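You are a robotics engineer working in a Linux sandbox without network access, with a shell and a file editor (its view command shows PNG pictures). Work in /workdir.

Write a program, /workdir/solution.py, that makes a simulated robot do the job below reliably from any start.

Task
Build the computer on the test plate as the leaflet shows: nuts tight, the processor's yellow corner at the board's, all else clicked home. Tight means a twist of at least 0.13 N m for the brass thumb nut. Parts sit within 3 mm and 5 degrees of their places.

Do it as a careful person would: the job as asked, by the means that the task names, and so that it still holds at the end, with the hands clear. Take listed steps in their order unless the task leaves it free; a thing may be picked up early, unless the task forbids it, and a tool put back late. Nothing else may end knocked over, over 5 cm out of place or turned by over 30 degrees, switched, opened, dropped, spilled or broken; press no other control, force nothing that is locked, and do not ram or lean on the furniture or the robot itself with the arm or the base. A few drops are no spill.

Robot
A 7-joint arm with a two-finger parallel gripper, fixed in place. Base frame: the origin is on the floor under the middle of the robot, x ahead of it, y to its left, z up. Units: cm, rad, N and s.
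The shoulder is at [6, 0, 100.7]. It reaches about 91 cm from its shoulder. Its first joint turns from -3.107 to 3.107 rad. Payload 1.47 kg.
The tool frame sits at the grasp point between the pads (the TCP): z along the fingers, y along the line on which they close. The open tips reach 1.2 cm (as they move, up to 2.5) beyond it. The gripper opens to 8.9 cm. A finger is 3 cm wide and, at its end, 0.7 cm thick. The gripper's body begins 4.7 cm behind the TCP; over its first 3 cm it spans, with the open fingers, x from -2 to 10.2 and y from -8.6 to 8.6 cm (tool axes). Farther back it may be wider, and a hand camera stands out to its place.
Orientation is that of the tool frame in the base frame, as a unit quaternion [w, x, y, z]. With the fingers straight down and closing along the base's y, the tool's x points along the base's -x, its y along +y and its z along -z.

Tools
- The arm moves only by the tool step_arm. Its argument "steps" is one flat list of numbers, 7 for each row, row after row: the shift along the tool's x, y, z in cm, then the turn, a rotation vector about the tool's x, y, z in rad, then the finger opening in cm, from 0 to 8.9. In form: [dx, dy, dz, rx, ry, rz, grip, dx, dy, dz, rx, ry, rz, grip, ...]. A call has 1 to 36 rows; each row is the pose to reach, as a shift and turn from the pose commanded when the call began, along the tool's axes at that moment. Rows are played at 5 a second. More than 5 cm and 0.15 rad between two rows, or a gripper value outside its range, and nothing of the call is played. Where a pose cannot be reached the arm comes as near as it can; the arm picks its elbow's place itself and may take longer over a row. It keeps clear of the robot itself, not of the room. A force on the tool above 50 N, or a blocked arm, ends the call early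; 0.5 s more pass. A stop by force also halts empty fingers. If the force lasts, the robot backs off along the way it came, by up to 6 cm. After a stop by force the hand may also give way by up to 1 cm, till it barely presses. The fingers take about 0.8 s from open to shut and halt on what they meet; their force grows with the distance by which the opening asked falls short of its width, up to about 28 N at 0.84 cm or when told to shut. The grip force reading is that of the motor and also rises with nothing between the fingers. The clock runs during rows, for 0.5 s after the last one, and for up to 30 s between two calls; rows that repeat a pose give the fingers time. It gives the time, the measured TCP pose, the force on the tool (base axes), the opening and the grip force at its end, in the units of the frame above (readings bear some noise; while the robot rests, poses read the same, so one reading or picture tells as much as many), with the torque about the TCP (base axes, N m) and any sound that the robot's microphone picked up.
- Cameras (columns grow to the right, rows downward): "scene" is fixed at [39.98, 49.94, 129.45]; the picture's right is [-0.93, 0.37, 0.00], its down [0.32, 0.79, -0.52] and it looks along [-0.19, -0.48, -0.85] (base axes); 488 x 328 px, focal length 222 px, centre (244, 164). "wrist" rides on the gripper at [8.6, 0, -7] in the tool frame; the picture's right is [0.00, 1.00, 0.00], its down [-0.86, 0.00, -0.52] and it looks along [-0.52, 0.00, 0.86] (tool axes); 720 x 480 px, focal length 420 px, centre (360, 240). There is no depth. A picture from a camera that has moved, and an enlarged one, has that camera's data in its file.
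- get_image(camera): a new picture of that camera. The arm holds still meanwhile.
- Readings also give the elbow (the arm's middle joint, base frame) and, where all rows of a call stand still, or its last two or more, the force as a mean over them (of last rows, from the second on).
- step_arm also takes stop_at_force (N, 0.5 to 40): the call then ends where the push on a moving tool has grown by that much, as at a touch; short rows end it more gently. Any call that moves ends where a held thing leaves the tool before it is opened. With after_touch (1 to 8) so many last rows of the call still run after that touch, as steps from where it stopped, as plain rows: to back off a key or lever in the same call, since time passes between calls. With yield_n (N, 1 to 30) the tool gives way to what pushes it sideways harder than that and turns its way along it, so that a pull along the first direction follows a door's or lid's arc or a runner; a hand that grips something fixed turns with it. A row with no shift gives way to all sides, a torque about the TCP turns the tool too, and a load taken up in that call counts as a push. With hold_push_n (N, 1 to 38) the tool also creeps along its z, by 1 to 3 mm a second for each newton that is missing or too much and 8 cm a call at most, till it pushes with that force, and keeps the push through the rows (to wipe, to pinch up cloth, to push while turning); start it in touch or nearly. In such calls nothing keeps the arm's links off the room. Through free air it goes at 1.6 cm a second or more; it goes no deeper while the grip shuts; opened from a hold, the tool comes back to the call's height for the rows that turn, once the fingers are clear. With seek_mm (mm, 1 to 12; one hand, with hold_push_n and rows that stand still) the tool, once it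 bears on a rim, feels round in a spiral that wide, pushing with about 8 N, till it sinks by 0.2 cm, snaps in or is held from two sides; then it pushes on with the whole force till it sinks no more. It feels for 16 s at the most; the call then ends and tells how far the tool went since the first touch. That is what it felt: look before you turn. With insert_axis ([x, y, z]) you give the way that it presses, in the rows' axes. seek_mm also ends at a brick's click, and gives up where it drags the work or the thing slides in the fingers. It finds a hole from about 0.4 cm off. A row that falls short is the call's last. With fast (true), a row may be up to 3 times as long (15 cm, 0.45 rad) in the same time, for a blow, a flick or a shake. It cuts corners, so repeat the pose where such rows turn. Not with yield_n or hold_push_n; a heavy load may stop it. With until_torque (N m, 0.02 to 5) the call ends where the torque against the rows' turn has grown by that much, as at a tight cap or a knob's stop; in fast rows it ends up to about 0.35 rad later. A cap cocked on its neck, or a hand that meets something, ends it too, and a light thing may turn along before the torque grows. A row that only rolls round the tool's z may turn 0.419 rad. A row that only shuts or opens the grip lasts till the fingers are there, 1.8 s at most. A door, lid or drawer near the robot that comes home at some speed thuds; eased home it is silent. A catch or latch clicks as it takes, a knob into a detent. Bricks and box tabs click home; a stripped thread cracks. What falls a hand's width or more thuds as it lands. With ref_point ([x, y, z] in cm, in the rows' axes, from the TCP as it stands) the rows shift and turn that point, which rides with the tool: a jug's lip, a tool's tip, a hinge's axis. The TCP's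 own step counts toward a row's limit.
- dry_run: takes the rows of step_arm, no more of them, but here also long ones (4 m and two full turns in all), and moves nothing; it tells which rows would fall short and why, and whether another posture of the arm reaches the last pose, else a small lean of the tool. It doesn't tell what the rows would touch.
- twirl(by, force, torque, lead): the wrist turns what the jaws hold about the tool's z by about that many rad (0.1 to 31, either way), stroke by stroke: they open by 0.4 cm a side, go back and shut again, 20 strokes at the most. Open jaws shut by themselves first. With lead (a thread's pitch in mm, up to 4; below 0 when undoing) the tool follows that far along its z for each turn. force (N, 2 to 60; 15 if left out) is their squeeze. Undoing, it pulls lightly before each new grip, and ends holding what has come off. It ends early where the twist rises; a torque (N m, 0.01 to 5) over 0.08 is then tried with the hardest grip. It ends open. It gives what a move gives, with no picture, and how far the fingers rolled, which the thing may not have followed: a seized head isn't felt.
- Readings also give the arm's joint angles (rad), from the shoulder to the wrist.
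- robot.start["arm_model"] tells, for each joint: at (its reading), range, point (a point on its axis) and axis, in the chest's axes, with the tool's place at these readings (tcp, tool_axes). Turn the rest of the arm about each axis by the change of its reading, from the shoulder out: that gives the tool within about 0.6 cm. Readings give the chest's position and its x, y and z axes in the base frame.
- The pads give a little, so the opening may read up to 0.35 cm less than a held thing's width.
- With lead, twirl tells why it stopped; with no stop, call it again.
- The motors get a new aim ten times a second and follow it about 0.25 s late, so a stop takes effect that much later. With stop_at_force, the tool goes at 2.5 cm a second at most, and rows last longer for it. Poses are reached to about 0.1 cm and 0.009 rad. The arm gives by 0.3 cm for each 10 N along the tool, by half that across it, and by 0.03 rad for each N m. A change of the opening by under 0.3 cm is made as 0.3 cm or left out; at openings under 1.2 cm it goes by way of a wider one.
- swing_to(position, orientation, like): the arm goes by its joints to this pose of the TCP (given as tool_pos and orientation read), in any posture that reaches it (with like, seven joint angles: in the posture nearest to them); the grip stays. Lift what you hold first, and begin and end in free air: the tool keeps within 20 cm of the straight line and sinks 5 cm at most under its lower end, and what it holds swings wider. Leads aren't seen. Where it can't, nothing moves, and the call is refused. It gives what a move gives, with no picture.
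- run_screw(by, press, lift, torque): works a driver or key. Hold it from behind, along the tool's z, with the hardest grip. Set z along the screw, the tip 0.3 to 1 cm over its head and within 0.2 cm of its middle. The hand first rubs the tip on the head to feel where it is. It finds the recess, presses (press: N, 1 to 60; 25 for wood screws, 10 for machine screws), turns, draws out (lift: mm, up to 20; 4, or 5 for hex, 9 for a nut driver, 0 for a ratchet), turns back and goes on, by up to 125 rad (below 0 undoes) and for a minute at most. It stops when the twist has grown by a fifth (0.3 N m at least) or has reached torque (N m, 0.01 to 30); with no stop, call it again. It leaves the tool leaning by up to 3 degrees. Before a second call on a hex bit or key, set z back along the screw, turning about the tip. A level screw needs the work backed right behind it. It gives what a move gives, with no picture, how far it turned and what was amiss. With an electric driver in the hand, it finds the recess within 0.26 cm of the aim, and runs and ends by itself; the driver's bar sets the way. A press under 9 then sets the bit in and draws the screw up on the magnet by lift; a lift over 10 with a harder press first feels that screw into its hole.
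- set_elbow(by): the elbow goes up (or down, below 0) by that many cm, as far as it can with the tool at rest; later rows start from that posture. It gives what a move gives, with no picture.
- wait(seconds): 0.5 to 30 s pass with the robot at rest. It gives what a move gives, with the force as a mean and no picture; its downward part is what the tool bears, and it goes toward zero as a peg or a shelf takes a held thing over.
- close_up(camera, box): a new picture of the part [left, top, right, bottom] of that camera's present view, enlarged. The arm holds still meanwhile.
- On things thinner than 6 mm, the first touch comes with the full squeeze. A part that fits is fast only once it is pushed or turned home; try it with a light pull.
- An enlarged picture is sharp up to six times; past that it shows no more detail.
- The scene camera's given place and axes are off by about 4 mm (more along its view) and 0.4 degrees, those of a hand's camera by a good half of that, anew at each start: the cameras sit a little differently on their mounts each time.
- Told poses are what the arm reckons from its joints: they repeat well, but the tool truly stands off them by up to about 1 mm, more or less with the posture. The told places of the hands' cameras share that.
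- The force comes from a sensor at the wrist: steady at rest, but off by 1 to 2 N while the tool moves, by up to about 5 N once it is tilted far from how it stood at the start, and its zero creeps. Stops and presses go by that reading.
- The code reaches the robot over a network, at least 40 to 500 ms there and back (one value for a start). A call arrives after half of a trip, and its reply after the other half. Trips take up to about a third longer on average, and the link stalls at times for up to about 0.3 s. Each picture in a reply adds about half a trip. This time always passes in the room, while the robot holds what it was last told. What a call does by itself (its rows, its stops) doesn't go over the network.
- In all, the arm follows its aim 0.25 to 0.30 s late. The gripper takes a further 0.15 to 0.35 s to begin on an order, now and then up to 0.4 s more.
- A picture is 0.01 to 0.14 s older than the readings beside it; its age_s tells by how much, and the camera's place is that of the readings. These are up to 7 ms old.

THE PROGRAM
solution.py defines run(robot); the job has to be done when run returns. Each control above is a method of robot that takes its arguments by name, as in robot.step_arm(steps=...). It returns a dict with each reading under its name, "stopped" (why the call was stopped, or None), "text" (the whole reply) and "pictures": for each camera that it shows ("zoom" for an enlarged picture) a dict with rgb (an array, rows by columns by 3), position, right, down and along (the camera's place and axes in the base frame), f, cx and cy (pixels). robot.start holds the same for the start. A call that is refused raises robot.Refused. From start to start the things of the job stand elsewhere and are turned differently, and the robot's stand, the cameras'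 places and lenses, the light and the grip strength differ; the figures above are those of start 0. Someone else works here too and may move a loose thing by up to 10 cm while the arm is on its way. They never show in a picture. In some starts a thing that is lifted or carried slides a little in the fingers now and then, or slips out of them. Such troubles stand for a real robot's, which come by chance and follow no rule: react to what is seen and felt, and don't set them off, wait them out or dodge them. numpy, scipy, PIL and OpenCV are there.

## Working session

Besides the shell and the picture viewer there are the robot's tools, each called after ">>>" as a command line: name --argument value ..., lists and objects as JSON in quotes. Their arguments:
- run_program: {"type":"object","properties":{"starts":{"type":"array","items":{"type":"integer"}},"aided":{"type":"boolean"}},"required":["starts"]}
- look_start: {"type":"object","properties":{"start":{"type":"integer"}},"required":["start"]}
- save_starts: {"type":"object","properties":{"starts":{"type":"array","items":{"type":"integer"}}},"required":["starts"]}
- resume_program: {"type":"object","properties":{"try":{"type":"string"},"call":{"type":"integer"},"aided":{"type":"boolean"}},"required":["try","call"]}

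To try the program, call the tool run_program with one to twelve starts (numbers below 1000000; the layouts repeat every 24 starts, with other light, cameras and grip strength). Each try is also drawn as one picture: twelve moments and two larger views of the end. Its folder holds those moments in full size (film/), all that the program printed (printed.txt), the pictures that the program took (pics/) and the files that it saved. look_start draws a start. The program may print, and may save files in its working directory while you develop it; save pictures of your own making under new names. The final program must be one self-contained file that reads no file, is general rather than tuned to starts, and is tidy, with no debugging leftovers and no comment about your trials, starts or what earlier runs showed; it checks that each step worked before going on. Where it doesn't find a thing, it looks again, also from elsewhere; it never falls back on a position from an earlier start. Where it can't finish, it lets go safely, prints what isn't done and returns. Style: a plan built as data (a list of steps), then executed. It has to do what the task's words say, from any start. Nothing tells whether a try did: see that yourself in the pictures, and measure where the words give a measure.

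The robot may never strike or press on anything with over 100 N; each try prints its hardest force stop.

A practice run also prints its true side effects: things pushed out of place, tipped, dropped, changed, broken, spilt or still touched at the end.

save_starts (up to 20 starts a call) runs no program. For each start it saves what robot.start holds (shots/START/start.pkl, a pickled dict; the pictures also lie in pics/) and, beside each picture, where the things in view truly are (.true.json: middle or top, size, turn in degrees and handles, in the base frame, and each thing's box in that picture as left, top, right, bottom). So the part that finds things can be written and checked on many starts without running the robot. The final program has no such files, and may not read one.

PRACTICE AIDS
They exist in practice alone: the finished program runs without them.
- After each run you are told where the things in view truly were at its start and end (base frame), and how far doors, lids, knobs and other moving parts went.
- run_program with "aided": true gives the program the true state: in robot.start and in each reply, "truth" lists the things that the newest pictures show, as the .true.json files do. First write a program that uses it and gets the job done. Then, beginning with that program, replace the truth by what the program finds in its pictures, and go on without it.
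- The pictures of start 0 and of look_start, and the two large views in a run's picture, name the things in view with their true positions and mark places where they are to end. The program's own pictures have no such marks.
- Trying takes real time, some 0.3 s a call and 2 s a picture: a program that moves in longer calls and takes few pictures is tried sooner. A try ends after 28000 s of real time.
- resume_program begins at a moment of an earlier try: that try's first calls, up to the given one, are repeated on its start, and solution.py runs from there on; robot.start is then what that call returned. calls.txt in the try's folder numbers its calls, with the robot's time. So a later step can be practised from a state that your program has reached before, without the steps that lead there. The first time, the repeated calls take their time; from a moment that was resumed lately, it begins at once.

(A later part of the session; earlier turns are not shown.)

View /workdir/view/a.png

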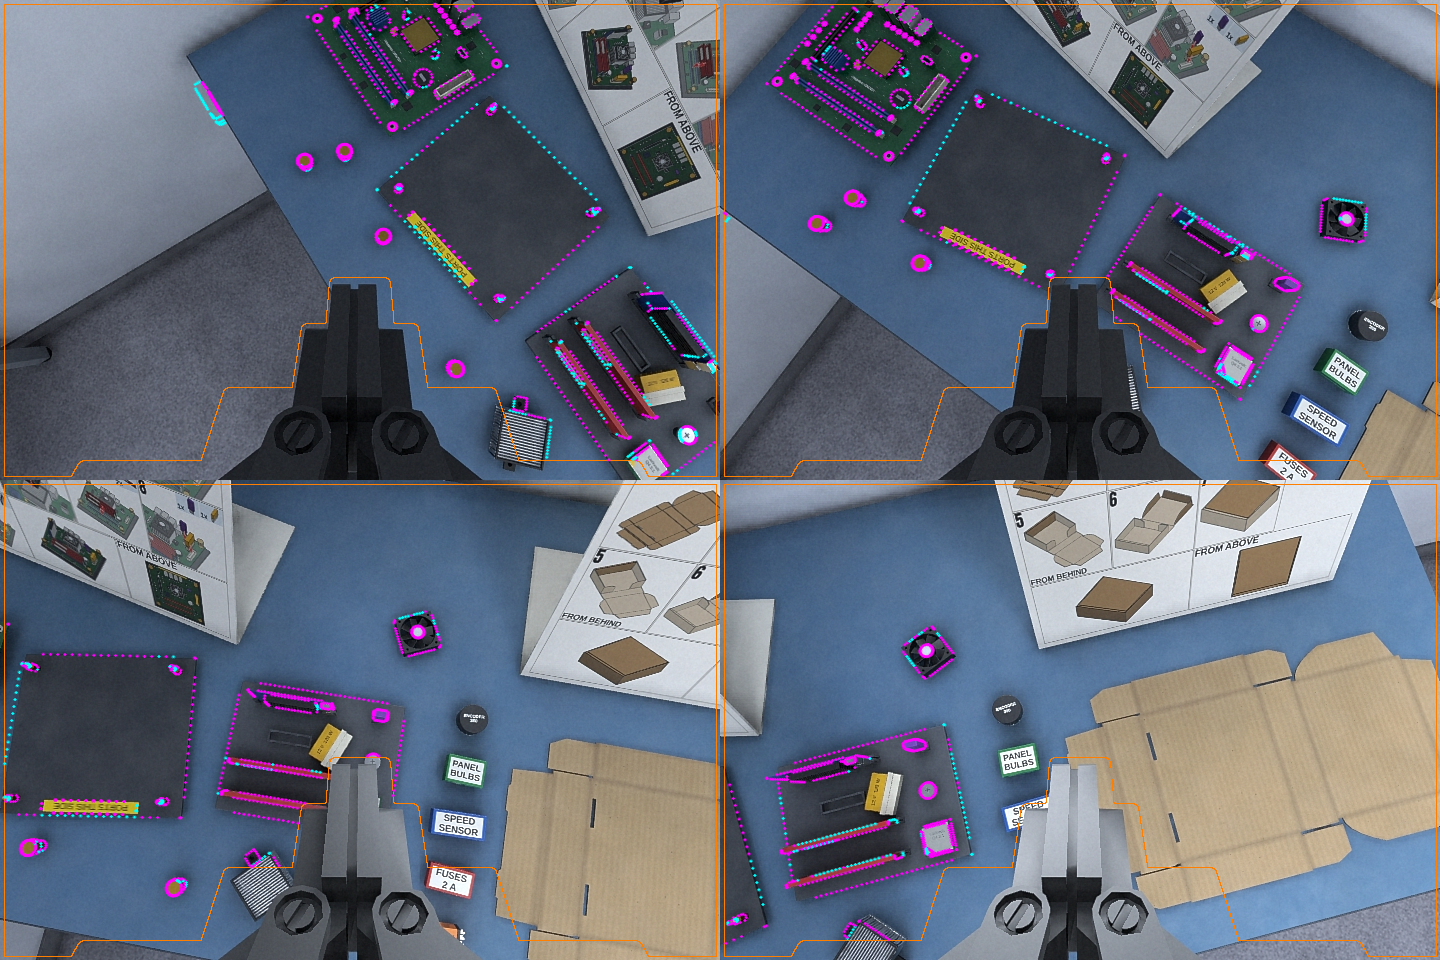

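```bash
cd /workdir; ls; ls dev dev/src
```

```text
dev
pics
runs
shots
solution.py
start0
view
dev:
ba1.py
base0.py
board007.pkl
data.py
e1.py
e2.py
e3.py
e4.py
e5.py
eng0.py
fitboard.py
fitboard2.py
fitholder.py
fitsmall.py
kin0.py
lib.py
mont.py
mount10.pkl
overlay.py
p0.py
p1.py
p2.py
p3.py
p4.py
s1.py
src
t_detect.py
tools.py

dev/src:
10_geometry.py
20_shapes.py
30_vision.py
```

```bash
cd /workdir/dev/src; cat 10_geometry.py 20_shapes.py
```

```text
"""Builds the computer on the test plate, in the order of the leaflet.

Things are found by fitting the outlines of their models to wrist pictures. Grasps and
put-downs are chosen against a height map of the bench. Each part is lined up with its
seat in one picture of both, pushed home, and checked by sound, touch and sight.
Lengths are in cm, angles in rad; a pose is a 4 x 4 matrix.
"""
from collections import namedtuple
from itertools import product

import cv2
import numpy as np
from scipy.spatial.transform import Rotation

# ------------------------------------------------------------------ geometry

X, Y, Z = np.eye(3)


def pose(position=(0, 0, 0), axes=np.eye(3)):
    matrix = np.eye(4)
    matrix[:3, :3], matrix[:3, 3] = axes, position
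    return matrix


def spin(vector):
    """The pose that turns by a rotation vector."""
    return pose(axes=cv2.Rodrigues(np.asarray(vector, float))[0])


def at(x=0.0, y=0.0, z=0.0, yaw=0.0):
    return pose((x, y, z)) @ spin(Z * yaw)


def inverse(frame):
    return pose(-frame[:3, 3] @ frame[:3, :3], frame[:3, :3].T)


def place(frame, points):
    return np.asarray(points) @ frame[:3, :3].T + frame[:3, 3]


def turned(frame, vector, pivot):
    """The frame turned about a point, by a rotation vector in the base's axes."""
    return pose(pivot) @ spin(vector) @ pose(-np.asarray(pivot)) @ frame


def turn_of(frame):
    return Rotation.from_matrix(frame[:3, :3]).as_rotvec()


def apart(a, b):
    """Distance and angle between two poses."""
    return np.linalg.norm(a[:3, 3] - b[:3, 3]), np.linalg.norm(turn_of(inverse(a) @ b))


def unit(vectors):
    return vectors / (np.linalg.norm(vectors, axis=-1, keepdims=True) + 1e-12)


def wrap(angle):
    return (angle + np.pi) % (2 * np.pi) - np.pi


def corners(low, high):
    return np.array(list(product(*zip(low, high))), float)


def spaced(length, spacing):
    """Fractions from 0 to 1 that divide a length into steps no longer than the spacing."""
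    return np.linspace(0, 1, int(np.ceil(abs(length) / spacing - 1e-9)) + 1)


# ------------------------------------------------------------------ models of the things

# A cue says how the inside of an outline differs from the outside, as weights of the
# four channels of a view: lightness, redness, greenness and yellowness.
LIGHT, RED, GREEN, YELLOW = np.eye(4)
DARK, PURPLE, BLUE = -LIGHT, -GREEN, -YELLOW
NOT_BLUE, NOT_GREEN, NOT_RED = YELLOW, -GREEN, -RED

# The patch of colour by which a thing is first noticed.
Mark = namedtuple("Mark", "cue centre width area")
# A block of a part that the fingers may pinch across one axis, and where along it.
Hold = namedtuple("Hold", "axis low high shifts cost", defaults=[(0,), 0.0])


class Shape:
    """Edge points for the camera, and solids for the hand to keep clear of."""

    def __init__(self, spacing, mark, holds=(), symmetry=1, rests=(Z,), feel=None):
        self.spacing, self.mark, self.holds = spacing, mark, holds
        self.symmetry = symmetry  # how many turns about z leave it the same
        self.rests = rests        # its directions that can point up when it lies still
        self.feel = feel          # a point to touch where the grasp's height is critical
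        self.edges = np.zeros((0, 20))
        self.solids, self.blinds = [], []

    def edge(self, start, end, face_a, face_b, inward, cue, rounding=0.0, count=None):
        """An edge is seen as an outline where just one of its two faces is in view."""
        count = count or max(2, round(np.linalg.norm(end - start) / self.spacing))
        rows = [np.r_[start + (end - start) * share, unit(end - start), face_a, face_b, inward, cue, rounding]
                for share in 0.1 + 0.8 * (np.arange(count) + 0.5) / count]
        self.edges = np.vstack([self.edges, rows])

    def face(self, cue, points, normal=Z, count=None):
        points = np.array(points, float)
        for start, end in zip(points, np.roll(points, -1, axis=0)):
            inward = unit(np.cross(normal, end - start))
            inward *= np.sign(inward @ (points.mean(axis=0) - start))
            self.edge(start, end, normal, np.zeros(3), inward, cue, count=count)

    def patch(self, cue, x, y, z, length, width, normal=Z):
        signs = [(-1, -1), (1, -1), (1, 1), (-1, 1)]
        self.face(cue, [(x + i * length / 2, y + j * width / 2, z) for i, j in signs], normal)

    def disc(self, cue, x, y, z, radius, count=12, normal=Z):
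        ring = np.arange(count) * 2 * np.pi / count
        outer = radius / np.cos(np.pi / count)
        self.face(cue, [(x + outer * np.cos(a), y + outer * np.sin(a), z) for a in ring], normal, count=1)

    def box(self, cue, x, y, z, length, width, rounding=0.0):
        """A block around (x, y) between the two heights z; without a cue it is only solid."""
        limits = np.array([(x - length / 2, y - width / 2, z[0]), (x + length / 2, y + width / 2, z[1])])
        self.solids.append(corners(*limits))
        self.blinds.append(limits + [[0.03 + rounding], [-0.03 - rounding]])
        if cue is None:
            return
        for along, i, j in product(range(3), (0, 1), (0, 1)):
            first, second = (along + 1) % 3, (along + 2) % 3
            start, end = limits.copy()
            start[first] = end[first] = limits[i, first]
            start[second] = end[second] = limits[j, second]
            face_a, face_b = np.eye(3)[first] * (2 * i - 1), np.eye(3)[second] * (2 * j - 1)
            self.edge(start, end, face_a, face_b, -face_a - face_b, cue, rounding)

    def drum(self, cue, x, y, z, radius, count=16):
        half = np.pi / count
        ring = [np.array([np.cos(a), np.sin(a), 0]) for a in np.arange(2 * count + 1) * half]
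        self.solids.append(np.array([(x, y, height) + radius * out for out in ring[::2] for height in z]))
        self.blinds.append(np.array([(x - 0.69 * radius, y - 0.69 * radius, z[0] + 0.03),
                                     (x + 0.69 * radius, y + 0.69 * radius, z[1] - 0.03)]))
        if cue is None:
            return
        for before, out, after in zip(ring[::2], ring[1::2], ring[2::2]):
            foot, head = [(x, y, height) + radius * out for height in z]
            self.edge(foot, head, before, after, -out, cue)
            for rim, cap in ((foot, -Z), (head, Z)):
                along = 0.01 * np.cross(Z, out)
                self.edge(rim - along, rim + along, out, cap, -out - cap, cue, count=1)

    def include(self, other, frame):
        edges = other.edges.copy()
        edges[:, :15] = (edges[:, :15].reshape(-1, 5, 3) @ frame[:3, :3].T).reshape(-1, 15)
        edges[:, :3] += frame[:3, 3]
        self.edges = np.vstack([self.edges, edges])
        self.blinds += [np.sort(place(frame, blind), axis=0) for blind in other.blinds]

    @property
    def outline(self):
        return np.vstack(self.solids)

    @property
    def radius(self):
        return np.linalg.norm(self.outline - self.mark.centre, axis=1).max()

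    def variants(self, frame):
        """All poses that look the same as this one."""
        return [frame @ at(yaw=2 * np.pi * k / self.symmetry) for k in range(self.symmetry)]

    def resting(self, up):
        """The pose in which it lies on z = 0 with this direction of its own pointing up."""
        turn = spin(X * np.pi if up @ Z < -0.5 else np.cross(up, Z) * np.pi / 2)
        return at(z=-place(turn, self.outline)[:, 2].min()) @ turn


STUDS = [(9.5, 8.5), (-9.5, 8.5), (9.5, -8.5), (-9.5, -8.5)]
PLATE_TOP, STUD_TOP, BOARD_LEVEL, HOLDER_TOP, REST_LEVEL = 0.95, 3.0, 2.16, 0.8, 2.66
ROUND = 24


def plate_shape():
    shape = Shape(1.2, Mark(YELLOW, (0, 9.4, PLATE_TOP), 1.6, 19))
    shape.box(NOT_BLUE, 0, 0, (0, PLATE_TOP), 23, 21, rounding=0.1)
    for _ in range(3):
        shape.patch(YELLOW, 0, 9.4, PLATE_TOP, 12, 1.6)
    for x, y in STUDS:
        shape.drum(YELLOW, x, y, (PLATE_TOP, 2.0), 0.42, count=8)
        shape.drum(YELLOW, x, y, (2.0, STUD_TOP - 0.1), 0.2, count=8)
    return shape


def board_shape():
    """Its origin lies in the middle of its upper face."""
    holds = [Hold(1, (-2, -7.19, 0.04), (2, -3.91, 0.62))]
    shape = Shape(0.9, Mark(GREEN, (0, 0, 0), 16, 330), holds, feel=(0, -2.4, 0))
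    shape.box(GREEN, 0, 0, (-0.16, 0), 21, 19)
    for x, y in STUDS:
        shape.disc(LIGHT, x, y, 0, 0.56, count=16)
    capacitors = ([(x, 6.3) for x in range(-2, 4)] + [(-5, 3.4 + 0.9 * k) for k in range(4)]
                  + [(-9.2, -2 + 1.2 * k) for k in range(4)])
    for x, y in capacitors:
        shape.drum(None, x, y, (0, 0.57), 0.3)
        shape.disc(LIGHT, x, y, 0.57, 0.29, count=6)
    shape.box(None, 0.5, 2, (0, 0.5), 4.4, 4.4)
    shape.patch(NOT_GREEN, 0.5, 2, 0.48, 4.4, 4.4)
    shape.face(RED, [(-2.5, -1, 0), (-1.25, -1, 0), (-2.5, 0.25, 0)])
    for y in (-4.3, -6.8):
        shape.box(BLUE, 0, y, (0, 0.62), 14, 0.78, rounding=0.08)
        for x in (-7.17, 7.17):
            shape.box(None, x, y, (0, 1.17), 0.41, 0.67)
            shape.patch(LIGHT, x, y, 1.17, 0.41, 0.67)
    shape.box(NOT_GREEN, -7.2, 1.2, (0, 0.72), 0.67, 8.94, rounding=0.08)
    shape.box(BLUE, -4.4, -1.7, (0, 1.56), 2.2, 2.2)
    shape.drum(NOT_GREEN, 6, -1.3, (0, 0.52), 1.19)
    for x in (-3.05, 4.05):
        shape.drum(NOT_GREEN, x, 2, (0, 0.77), 0.39, count=8)
        shape.drum(None, x, 2, (0.77, 1.74), 0.16)
    for x, width, top in [(-3.1, 1.7, 2.67), (-1, 1.7, 2.97), (1.1, 1.7, 2.67), (3.1, 1.4, 1.57)]:
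        shape.box(None, x, 8.3, (0, top), width, 2.4)
        shape.patch(LIGHT, x, 8.3, top, width, 2.4)
    shape.box(NOT_GREEN + LIGHT, 9.2, 1.5, (0, 1.1), 1.3, 5.4, rounding=0.05)
    shape.box(None, 6.2, 4.8, (0, 1.26), 1.53, 0.79)
    shape.patch(LIGHT, 6.2, 4.8, 1.26, 1.53, 0.79)
    return shape


def nut_shape():
    holds = [Hold(1, (-0.3, -0.93, 0.75), (0.3, 0.93, 2.08))]
    shape = Shape(0.3, Mark(YELLOW, (0, 0, 2.08), 1.8, 3.2), holds, symmetry=ROUND)
    shape.drum(NOT_BLUE, 0, 0, (0, 1.18), 0.63)
    shape.drum(NOT_BLUE, 0, 0, (1.18, 2.08), 0.91)
    shape.disc(RED + LIGHT, 0, 0, 2.08, 0.9, count=40)
    return shape


def processor_shape():
    holds = [Hold(axis, (-1.63, -1.63, 0.15), (1.63, 1.63, 0.43)) for axis in (0, 1)]
    shape = Shape(0.35, Mark(LIGHT, (0, 0, 0.43), 3.2, 10.5), holds, feel=(0, 0, 0.43))
    shape.box(GREEN, 0, 0, (0, 0.15), 3.75, 3.75)
    shape.box(None, 0, 0, (0.15, 0.43), 3.25, 3.25)
    shape.patch(LIGHT, 0, 0, 0.41, 3.25, 3.25)
    shape.face(YELLOW, [(-1.55, -1.55, 0.43), (-0.65, -1.55, 0.43), (-1.55, -0.65, 0.43)], count=7)
    return shape


def cell_shape():
    holds = [Hold(1, (-0.3, -1, 0), (0.3, 1, 0.32))]
    shape = Shape(0.3, Mark(LIGHT, (0, 0, 0.32), 2, 3.1), holds, symmetry=ROUND, feel=(0, 0, 0.32))
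    shape.drum(None, 0, 0, (0, 0.32), 1.0)
    shape.disc(LIGHT, 0, 0, 0.31, 0.99, count=36)
    return shape


def sink_shape():
    holds = [Hold(axis, (-2.8, -2.8, 1.4), (2.8, 2.8, 3.0), cost=cost) for axis, cost in ((1, 0), (0, 1))]
    shape = Shape(0.45, Mark(NOT_BLUE, (0, 0, 2), 5.6, 42), holds, symmetry=2)
    shape.box(None, 0, 0, (0, 2.55), 5.2, 5.2)
    shape.box(DARK, 0, 0, (2.55, 3.0), 5.6, 5.6, rounding=0.12)
    for x in (-3.5, 3.5):
        shape.box(DARK, x, 0, (0, 0.39), 1.6, 1.4, rounding=0.03)
    return shape


def fan_shape():
    holds = [Hold(1, (-2.5, -2.5, 0.5), (2.5, 2.5, 1.5))]
    shape = Shape(0.5, Mark(LIGHT, (0, 0, 1.4), 1.7, 2.3), holds, symmetry=4)
    shape.box(DARK, 0, 0, (0, 1.5), 5, 5, rounding=0.05)
    shape.disc(LIGHT, 0, 0, 1.49, 0.84, count=30)
    return shape


def memory_shape():
    holds = [Hold(1, (-1.5, -0.3, 1.6), (1.5, 0.3, 3.2), shifts=(0, -2, 2))]
    shape = Shape(0.6, Mark(RED, (0, 0, 2.4), 1.0, 16), holds)
    shape.box(None, 0, 0, (0, 3.1), 13.3, 0.13)
    shape.box(RED, 0, 0, (0.75, 3.2), 12.7, 0.6, rounding=0.05)
    shape.face(NOT_RED, [(-5.6, -0.3, 1.3), (-0.7, -0.3, 1.3), (-0.7, -0.3, 2.6), (-5.6, -0.3, 2.6)], -Y)
    for x in (-6.35, 6.35):
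        shape.edge(np.array([x, -0.25, 3.18]), np.array([x, 0.25, 3.18]), Z, -X * np.sign(x) * 0, -X * np.sign(x), RED, count=4)
    return shape


def dongle_shape():
    holds = [Hold(axis, (-0.85, -0.45, 2.5), (0.85, 0.45, 4.2), cost=cost) for axis, cost in ((1, 0), (0, 0.5))]
    shape = Shape(0.2, Mark(PURPLE, (0, 0, 3.2), 1.2, 2.6), holds)
    shape.box(None, 0, 0, (0, 1.2), 1.2, 0.45)
    shape.box(PURPLE, 0, 0, (1.2, 4.2), 1.7, 0.9, rounding=0.2)
    return shape


def module_shape():
    holds = [Hold(0, (-0.59, -1.5, 1.9), (0.59, 1.5, 3.6)),
             Hold(1, (-0.59, -2.3, 2.2), (0.59, 2.3, 3.6), shifts=(0, -0.4, 0.4), cost=0.5),
             Hold(1, (-0.6, -2.62, 0.95), (0.6, 2.62, 1.64), cost=1),
             Hold(2, (-0.46, -1.5, 0), (0.46, 1.5, 3.6), cost=1)]
    shape = Shape(0.35, Mark(YELLOW, (0, 0, 2.6), 2, 9.5), holds, symmetry=2, rests=(X, Z))
    shape.box(LIGHT, 0, 0, (0, 0.95), 0.93, 5.0, rounding=0.03)
    shape.box(LIGHT, 0, 0, (0.95, 1.64), 1.2, 5.24, rounding=0.05)
    shape.box(YELLOW, 0, 0, (1.64, 3.6), 1.18, 4.6, rounding=0.05)
    for x in (-0.59, 0.59):
        shape.edge(np.array([x, -2.3, 1.66]), np.array([x, 2.3, 1.66]), X * np.sign(x), 0 * X, Z, YELLOW)
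    return shape


def card_shape():
    """Its circuit board lies in the plane x = 0, with its own heat sink on the +x side."""
    holds = [Hold(0, (-0.08, -1.4, 3.7), (0.92, 1.4, 5.4), shifts=(0, -1.4, 1.4))]
    shape = Shape(0.5, Mark(DARK, (0.4, 0, 4), 1.5, 14), holds)
    shape.box(None, 0, 0, (0, 1.9), 0.16, 8.5)
    shape.box(BLUE, 0, 0, (1.9, 5.8), 0.16, 10)
    shape.box(DARK, 0.5, 0, (1.9, 5.4), 0.84, 6)
    shape.box(None, 0.41, 4.4, (1.9, 5.5), 0.67, 1.2)
    shape.face(LIGHT, [(0.08, 3.8, 5.5), (0.75, 3.8, 5.5), (0.75, 5, 5.5), (0.08, 5, 5.5)], count=4)
    return shape


def leaflet_shape():
    """A tent of card; its origin is the middle of the foot of its printed face."""
    shape = Shape(1.5, Mark(LIGHT, (0, 0, 0), 20, 800))
    shape.face(LIGHT + NOT_BLUE, [(-21, 0, 0), (21, 0, 0), (21, 4.83, 13.25), (-21, 4.83, 13.25)],
               normal=unit(np.array([0, -26.5, 9.65])))
    shape.edges = shape.edges[shape.edges[:, 2] < 13.2]
    for share in np.linspace(0.05, 1, 20):
        shape.box(None, 0, 9.65, (0, 26.5 * share), 42, 19.3 * (1.05 - share))
    shape.blinds = []
    return shape


PLATE, BOARD, NUT, LEAFLET = plate_shape(), board_shape(), nut_shape(), leaflet_shape()
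PROCESSOR, CELL, SINK, FAN = processor_shape(), cell_shape(), sink_shape(), fan_shape()
MEMORY, DONGLE, MODULE, CARD = memory_shape(), dongle_shape(), module_shape(), card_shape()

# The pockets of the parts holder, whose origin is in the middle of its upper face.
POCKETS = {
    "processor": (PROCESSOR, at(7.8, -5.5, 1)),
    "coin cell": (CELL, at(7.8, 0.5, 1)),
    "first memory module": (MEMORY, at(-3.2, -6.2)),
    "second memory module": (MEMORY, at(-3.2, -2.2)),
    "dongle": (DONGLE, at(7.8, 6.2)),
    "graphics card": (CARD, at(-3.2, 6.2, 0, -np.pi / 2)),
}


def holder_shape(stocked):
    shape = Shape(0.8, Mark(RED, (-3.2, -2.2, 2.4), 1.0, 16))
    shape.box(NOT_BLUE, 0, 0, (-HOLDER_TOP, 0), 22, 17, rounding=0.05)
    for y, length in ((-6.2, 13.9), (-2.2, 13.9), (6.2, 10.6)):
        shape.box(None, -3.2, y, (0, 0.7), length, 0.7)
    shape.box(None, -3.2, 1.8, (0, 0.5), 5.7, 1.6)
    shape.box(None, 7.8, 6.2, (0, 1.0), 1.8, 1.05)
    for part, frame in POCKETS.values() if stocked else ():
        shape.include(part, frame)
    return shape


HOLDER, STOCKED_HOLDER = holder_shape(False), holder_shape(True)


class Thing:
    def __init__(self, name, shape, frame):
        self.name, self.shape, self.pose = name, shape, frame

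    @property
    def centre(self):
        return place(self.pose, self.shape.mark.centre)
```

```bash
cd /workdir/dev/src; cat 30_vision.py
```

```text
# ------------------------------------------------------------------ the hand

CAMERA = pose((8.57, 0, -7.03), np.array([[0, 1, 0], [-0.8558, 0, -0.5173], [-0.5173, 0, 0.8558]]).T)


def tip_reach(gap):
    """How far beyond the TCP the fingertips are at this opening."""
    return np.interp(gap, [0, 1.2, 2, 3, 4, 5.5, 7, 8.9], [2.42, 2.51, 2.51, 2.47, 2.38, 2.18, 1.83, 1.19])


def finger_blocks(gap, opened=None):
    """The blocks that the fingers fill, or sweep between two openings, in the tool's frame."""
    tip, outer = tip_reach(gap), (opened or gap) / 2
    sections = [(1.5, 0.73, 0, 1.85), (1.5, 1.3, 1.85, 3.9), (1.7, 2.6, 3.9, 5.5), (1.9, 4.5, 5.5, 7.2)]
    return [((-half, side * gap / 2, tip - end), (half, side * (outer + thickness), tip - start))
            for half, thickness, start, end in sections for side in (-1, 1)]


# ------------------------------------------------------------------ vision

# How firmly a pose is known before a fit: cm along, then rad about, three axes.
LYING = (2, 2, 0.02, 0.002, 0.002, 0.3)
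LEANING = (2, 2, 0.4, 0.15, 0.15, 0.3)
FREE_HEIGHT = (2, 2, 3, 0.002, 0.002, 0.3)


class View:
    """One wrist picture. All views share the error of the camera's mount."""

    def __init__(self, picture, gap, mount):
        axes = np.array([picture["right"], picture["down"], picture["along"]], float).T
        self.told = pose(picture["position"], Rotation.from_matrix(axes).as_matrix())
        self.tool, self.mount = self.told @ inverse(CAMERA), mount
        self.f, self.middle = picture["f"], np.array([picture["cx"], picture["cy"]]) - 0.5
        self.rgb = picture["rgb"]
        self.layers = {}
        self.clear = np.pad(np.ones(np.subtract(self.rgb.shape[:2], 8), np.uint8), 4)
        for block in finger_blocks(gap):
            outline = cv2.convexHull(self.project(place(self.tool, corners(*block)))[0].astype(np.int32))
            cv2.fillConvexPoly(self.clear, outline, 0)
            cv2.polylines(self.clear, [outline], True, 0, 8)

    @property
    def camera(self):
        return self.told @ self.mount

    def project(self, points):
        local = place(inverse(self.camera), points)
        depth = np.maximum(local[..., 2], 0.5)
        return self.f * local[..., :2] / depth[..., None] + self.middle, depth

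    def on_level(self, pixel, level):
        camera = self.camera
        ray = camera[:3, :3] @ np.r_[(pixel - self.middle) / self.f, 1]
        return camera[:3, 3] + ray * (level - camera[2, 3]) / min(ray[2], -0.05)

    def index(self, pixels):
        """Row and column of the nearest pixels; the picture's border is never clear."""
        rounded = np.clip(np.rint(pixels), 0, np.subtract(self.clear.shape[::-1], 1)).astype(int)
        return rounded[..., 1], rounded[..., 0]

    def channels(self, blur):
        """Lightness, redness, greenness and yellowness, blurred by about so many pixels."""
        blur = 0.7 * 2 ** max(0, round(np.log2(blur / 0.7)))
        if blur not in self.layers:
            red, green, blue = cv2.split(cv2.GaussianBlur(self.rgb.astype(np.float32), (0, 0), blur))
            total = red + green + blue + 30
            self.layers[blur] = cv2.merge([0.45 * np.log(total), 2 * (red - green) / total,
                                           2 * (2 * green - red - blue) / total,
                                           1.5 * (red + green - 2 * blue) / total])
        return self.layers[blur]

    def outline(self, shape, frame, others=None, limit=None):
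        """The shape's outline from here: points, pixels, inward normals in the picture, cues."""
        eye = self.camera[:3, 3]
        edges = shape.edges
        sight = place(inverse(frame), eye) - edges[:, :3]
        keep = ((edges[:, 6:9] * sight).sum(1) > 0) != ((edges[:, 9:12] * sight).sum(1) > 0)
        edges, sight = edges[keep], sight[keep]
        if limit and len(edges) > limit:
            chosen = np.linspace(0, len(edges) - 1, limit).astype(int)
            edges, sight = edges[chosen], sight[chosen]
        across = unit(np.cross(edges[:, 3:6], sight))
        across *= np.sign((across * edges[:, 12:15]).sum(1, keepdims=True))
        points = place(frame, edges[:, :3] + edges[:, 19:] * (edges[:, 12:15] - across))
        pixels = self.project(points)[0]
        along = unit(self.project(points + 0.01 * edges[:, 3:6] @ frame[:3, :3].T)[0] - pixels)
        normals = along[:, ::-1] * (1, -1)
        inner = self.project(points + 0.01 * across @ frame[:3, :3].T)[0] - pixels
        normals *= np.sign((inner * normals).sum(1, keepdims=True))
        seen = np.ones(len(points), bool)
        if others is not None:
            seen = (self.clear[self.index(pixels)] > 0) & ~hidden(points, eye, shape, frame)
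            for other in others:
                seen[seen] = ~hidden(points[seen], eye, other.shape, other.pose)
        return points[seen], pixels[seen], normals[seen], edges[seen, 15:19]

    def match(self, thing, others, reach):
        """Looks for each outline point's edge within reach; unmatched points get no offset."""
        points, pixels, normals, cues = self.outline(thing.shape, thing.pose, others)
        if len(points) == 0:
            return points, pixels, normals, np.zeros(0)
        span = max(3, int(reach * self.f / np.median(self.project(points)[1])))
        steps = np.arange(-span - 1, span + 2)
        profile = 0
        for aside in (-1.5, 0, 1.5):
            probe = (pixels + aside * normals[:, ::-1] * (1, -1))[:, None] + steps[:, None] * normals[:, None]
            values = cv2.remap(self.channels(0.7), probe.astype(np.float32), None, cv2.INTER_LINEAR,
                               borderMode=cv2.BORDER_REPLICATE)
            profile = profile + np.einsum("nsc,nc->ns", values, cues) / 3
        slope = (profile[:, 2:] - profile[:, :-2]) / 2
        best = (slope * np.exp(-0.5 * (steps[1:-1] / span) ** 2)).argmax(axis=1)
        inside = np.clip(best, 1, 2 * span - 1)
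        before, peak, after = (slope[np.arange(len(best)), inside + k] for k in (-1, 0, 1))
        offsets = inside - span + np.clip(0.5 * (before - after) / np.minimum(before - 2 * peak + after, -1e-9), -1, 1)
        return points, pixels, normals, np.where((best == inside) & (peak > 0.018), offsets, np.nan)

    def blobs(self, mark, level):
        """Points at this height where the picture has a patch of about the mark's colour and size."""
        scale = self.f / (self.camera[2, 3] - level)
        shrink = max(1.0, mark.width * scale / 8)
        layer = cv2.resize(self.channels(0.7) @ mark.cue.astype(np.float32), None, fx=1 / shrink, fy=1 / shrink,
                           interpolation=cv2.INTER_AREA)
        width = mark.width * scale / shrink
        contrast = cv2.GaussianBlur(layer, (0, 0), width / 6) - cv2.GaussianBlur(layer, (0, 0), width * 1.2)
        found = []
        for threshold in (0.4, 0.2, 0.1):
            _, _, stats, centres = cv2.connectedComponentsWithStats((contrast > threshold).astype(np.uint8))
            for area, centre in zip(stats[1:, 4] * (shrink / scale) ** 2, (centres[1:] + 0.5) * shrink - 0.5):
                point = self.on_level(centre, level)
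                if (0.3 < area / mark.area < 2.5 and self.clear[self.index(centre)]
                        and all(np.linalg.norm(point - other) > mark.width / 3 for other in found)):
                    found.append(point)
        return found


def hidden(points, eye, shape, frame):
    """Which points the shape hides from the eye."""
    if not shape.blinds:
        return np.zeros(len(points), bool)
    back = inverse(frame)
    local = place(back, points)[:, None, None]
    ray = place(back, eye) - local
    crossings = (np.array(shape.blinds) - local) / np.where(abs(ray) < 1e-9, 1e-9, ray)
    enter, leave = crossings.min(axis=2).max(axis=2), crossings.max(axis=2).min(axis=2)
    return ((leave > np.maximum(enter, 0.002)) & (enter < 1)).any(axis=1)


def search(shape, frame, views, span, swing, step):
    """Slides and turns a pose about the vertical to where its outline has the most contrast.

    Gives the score, from -1 to 1, and the pose."""
    pivot = place(frame, shape.mark.centre)
    line = np.arange(-round(span / step), round(span / step) + 1) * step
    shifts = np.array([(x, y, 0) for x in line for y in line])
    if shape.symmetry > 1 and abs(frame[2, 2]) > 0.9:
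        swing = 0 if shape.symmetry == ROUND else min(swing, np.pi / shape.symmetry)
    best = (-1.0, frame)
    for yaw in swing * (2 * spaced(2 * swing * shape.radius, step) - 1):
        trial = turned(frame, Z * yaw, pivot)
        total, count, most = 0, 0, 1
        for view in views:
            _, pixels, normals, cues = view.outline(shape, trial, limit=160)
            middle, depth = view.project(pivot)
            probe = max(1.5, 0.8 * step * view.f / depth)
            layer = view.channels(probe / 2.5)
            moved = pixels + (view.project(pivot + shifts)[0] - middle)[:, None]
            inner, outer = view.index(moved + probe * normals), view.index(moved - probe * normals)
            seen = view.clear[inner] & view.clear[outer]
            contrast = np.einsum("snc,nc->sn", layer[inner] - layer[outer], cues)
            total = total + (np.clip(contrast / 0.25, -1, 1) * seen).sum(axis=1)
            count, most = count + seen.sum(axis=1), max(most, len(pixels))
        scores = total / np.maximum(count, 0.6 * most)
        if scores.max() > best[0]:
            best = (scores.max(), pose(shifts[scores.argmax()]) @ trial)
    return best


def fit(things, views, doubts, reach, others=(), axes=np.eye(3), calibrate=False):
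    """Refines the things' poses, and if asked the camera's mount, on the edges in the views.

    Gives for each thing the share of its outline in sight that lies on an edge."""
    size = 6 * len(things) + 6
    frame = np.kron(np.eye(2), axes)
    prior = np.zeros((size, size))
    for k, doubt in enumerate(doubts):
        prior[6 * k:6 * k + 6, 6 * k:6 * k + 6] = frame @ np.diag(np.power(doubt, -2.0)) @ frame.T
    prior[-6:, -6:] = np.diag(np.repeat([0.2, 0.004] if calibrate else [1e-6, 1e-7], 3) ** -2.0)
    moved = np.zeros(size)
    for reach in reach * np.array([1, 0.7, 0.5, 0.3, 0.2, 0.1]):
        rows, errors, weights, scales, shares = [], [], [], [], []
        for k, thing in enumerate(things):
            near = [other for other in {*things, *others} - {thing}
                    if np.linalg.norm(other.centre - thing.centre) < other.shape.radius + thing.shape.radius + 3]
            fitting, in_sight = 0, 0
            for view in views:
                points, pixels, normals, offsets = view.match(thing, near, reach)
                in_sight += len(points)
                good = np.isfinite(offsets)
                points, pixels, normals, offsets = points[good], pixels[good], normals[good], offsets[good]
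                camera, pixel_size = view.camera, view.project(points)[1] / view.f
                fitting += (abs(offsets) < np.maximum(1.2, 0.06 / pixel_size)).sum()
                local = np.c_[normals, -(normals * (pixels - view.middle)).sum(axis=1) / view.f]
                slope = local @ camera[:3, :3].T
                row = np.zeros((len(points), size))
                row[:, 6 * k:6 * k + 6] = np.c_[slope, np.cross(points - thing.centre, slope)]
                row[:, -6:] = -np.c_[local, np.cross(place(inverse(camera), points), local)]
                noise = np.maximum(0.025, 0.6 * pixel_size)
                rows.append(row)
                errors.append(offsets * pixel_size)
                weights.append(min(1, 20 / max(len(points), 1)) / noise ** 2)
                scales.append(np.maximum(noise * 1.3, reach / 2))
            shares.append(fitting / max(in_sight, 12))
        rows, errors, weights, scales = map(np.concatenate, (rows, errors, weights, scales))
        step = np.zeros(size)
        for _ in range(4):
            robust = weights / (1 + ((errors - rows @ step) / scales) ** 2) ** 2
            step = np.linalg.solve(rows.T @ (rows * robust[:, None]) + prior, rows.T @ (errors * robust) - prior @ moved)
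        moved += step
        for thing, change in zip(things, step.reshape(-1, 6)):
            thing.pose = pose(change[:3]) @ turned(thing.pose, change[3:], thing.centre)
        if calibrate:
            views[0].mount[:] = views[0].mount @ pose(step[-6:-3]) @ spin(step[-3:])
    return shares


def coarse_step(shape):
    return np.clip(shape.radius / 14, 0.2, 1.0)


def track(thing, views, span, swing, doubt=LYING, others=()):
    """Finds a thing near where it is thought to be. Gives how well it fits there, up to 1."""
    step = coarse_step(thing.shape)
    frame = search(thing.shape, thing.pose, views, span, swing, step)[1]
    score, thing.pose = search(thing.shape, frame, views, step, 1.5 * step / thing.shape.radius, step / 2.5)
    share = fit([thing], views, [doubt], max(step / 2, 0.2), others)[0]
    return (score + share) / 2


def detect(shape, views, level, others=(), doubt=LYING):
    """All places where the views may show this shape, best first, as (quality, thing).

    level(point) is the height of what a thing there would lie on."""
    step, guesses = coarse_step(shape), []
    for view, up in product(views, shape.rests):
        rest = shape.resting(up)
        mark = place(rest, shape.mark.centre)
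        for point in view.blobs(shape.mark, level(None) + mark[2]):
            point = view.on_level(view.project(point)[0], level(point) + mark[2])
            guesses.append(search(shape, pose(point - mark) @ rest, [view], 4 * step, np.pi, step))
    found, tried = [], []
    for score, frame in sorted(guesses, key=lambda guess: -guess[0]):
        if score < 0.2 or len(tried) == 16:
            break
        if any(apart(frame, twin)[0] < 1 and apart(frame, twin)[1] < 0.4 for twin in tried):
            continue
        thing = Thing("", shape, frame)
        found.append((track(thing, views, 2 * step, 0.1, doubt, others), thing))
        tried.append(thing.pose)
    distinct = []
    for quality, thing in sorted(found, key=lambda hit: -hit[0]):
        if all(np.linalg.norm(thing.centre - other.centre) > shape.mark.width for _, other in distinct):
            distinct.append((quality, thing))
    return distinct
```

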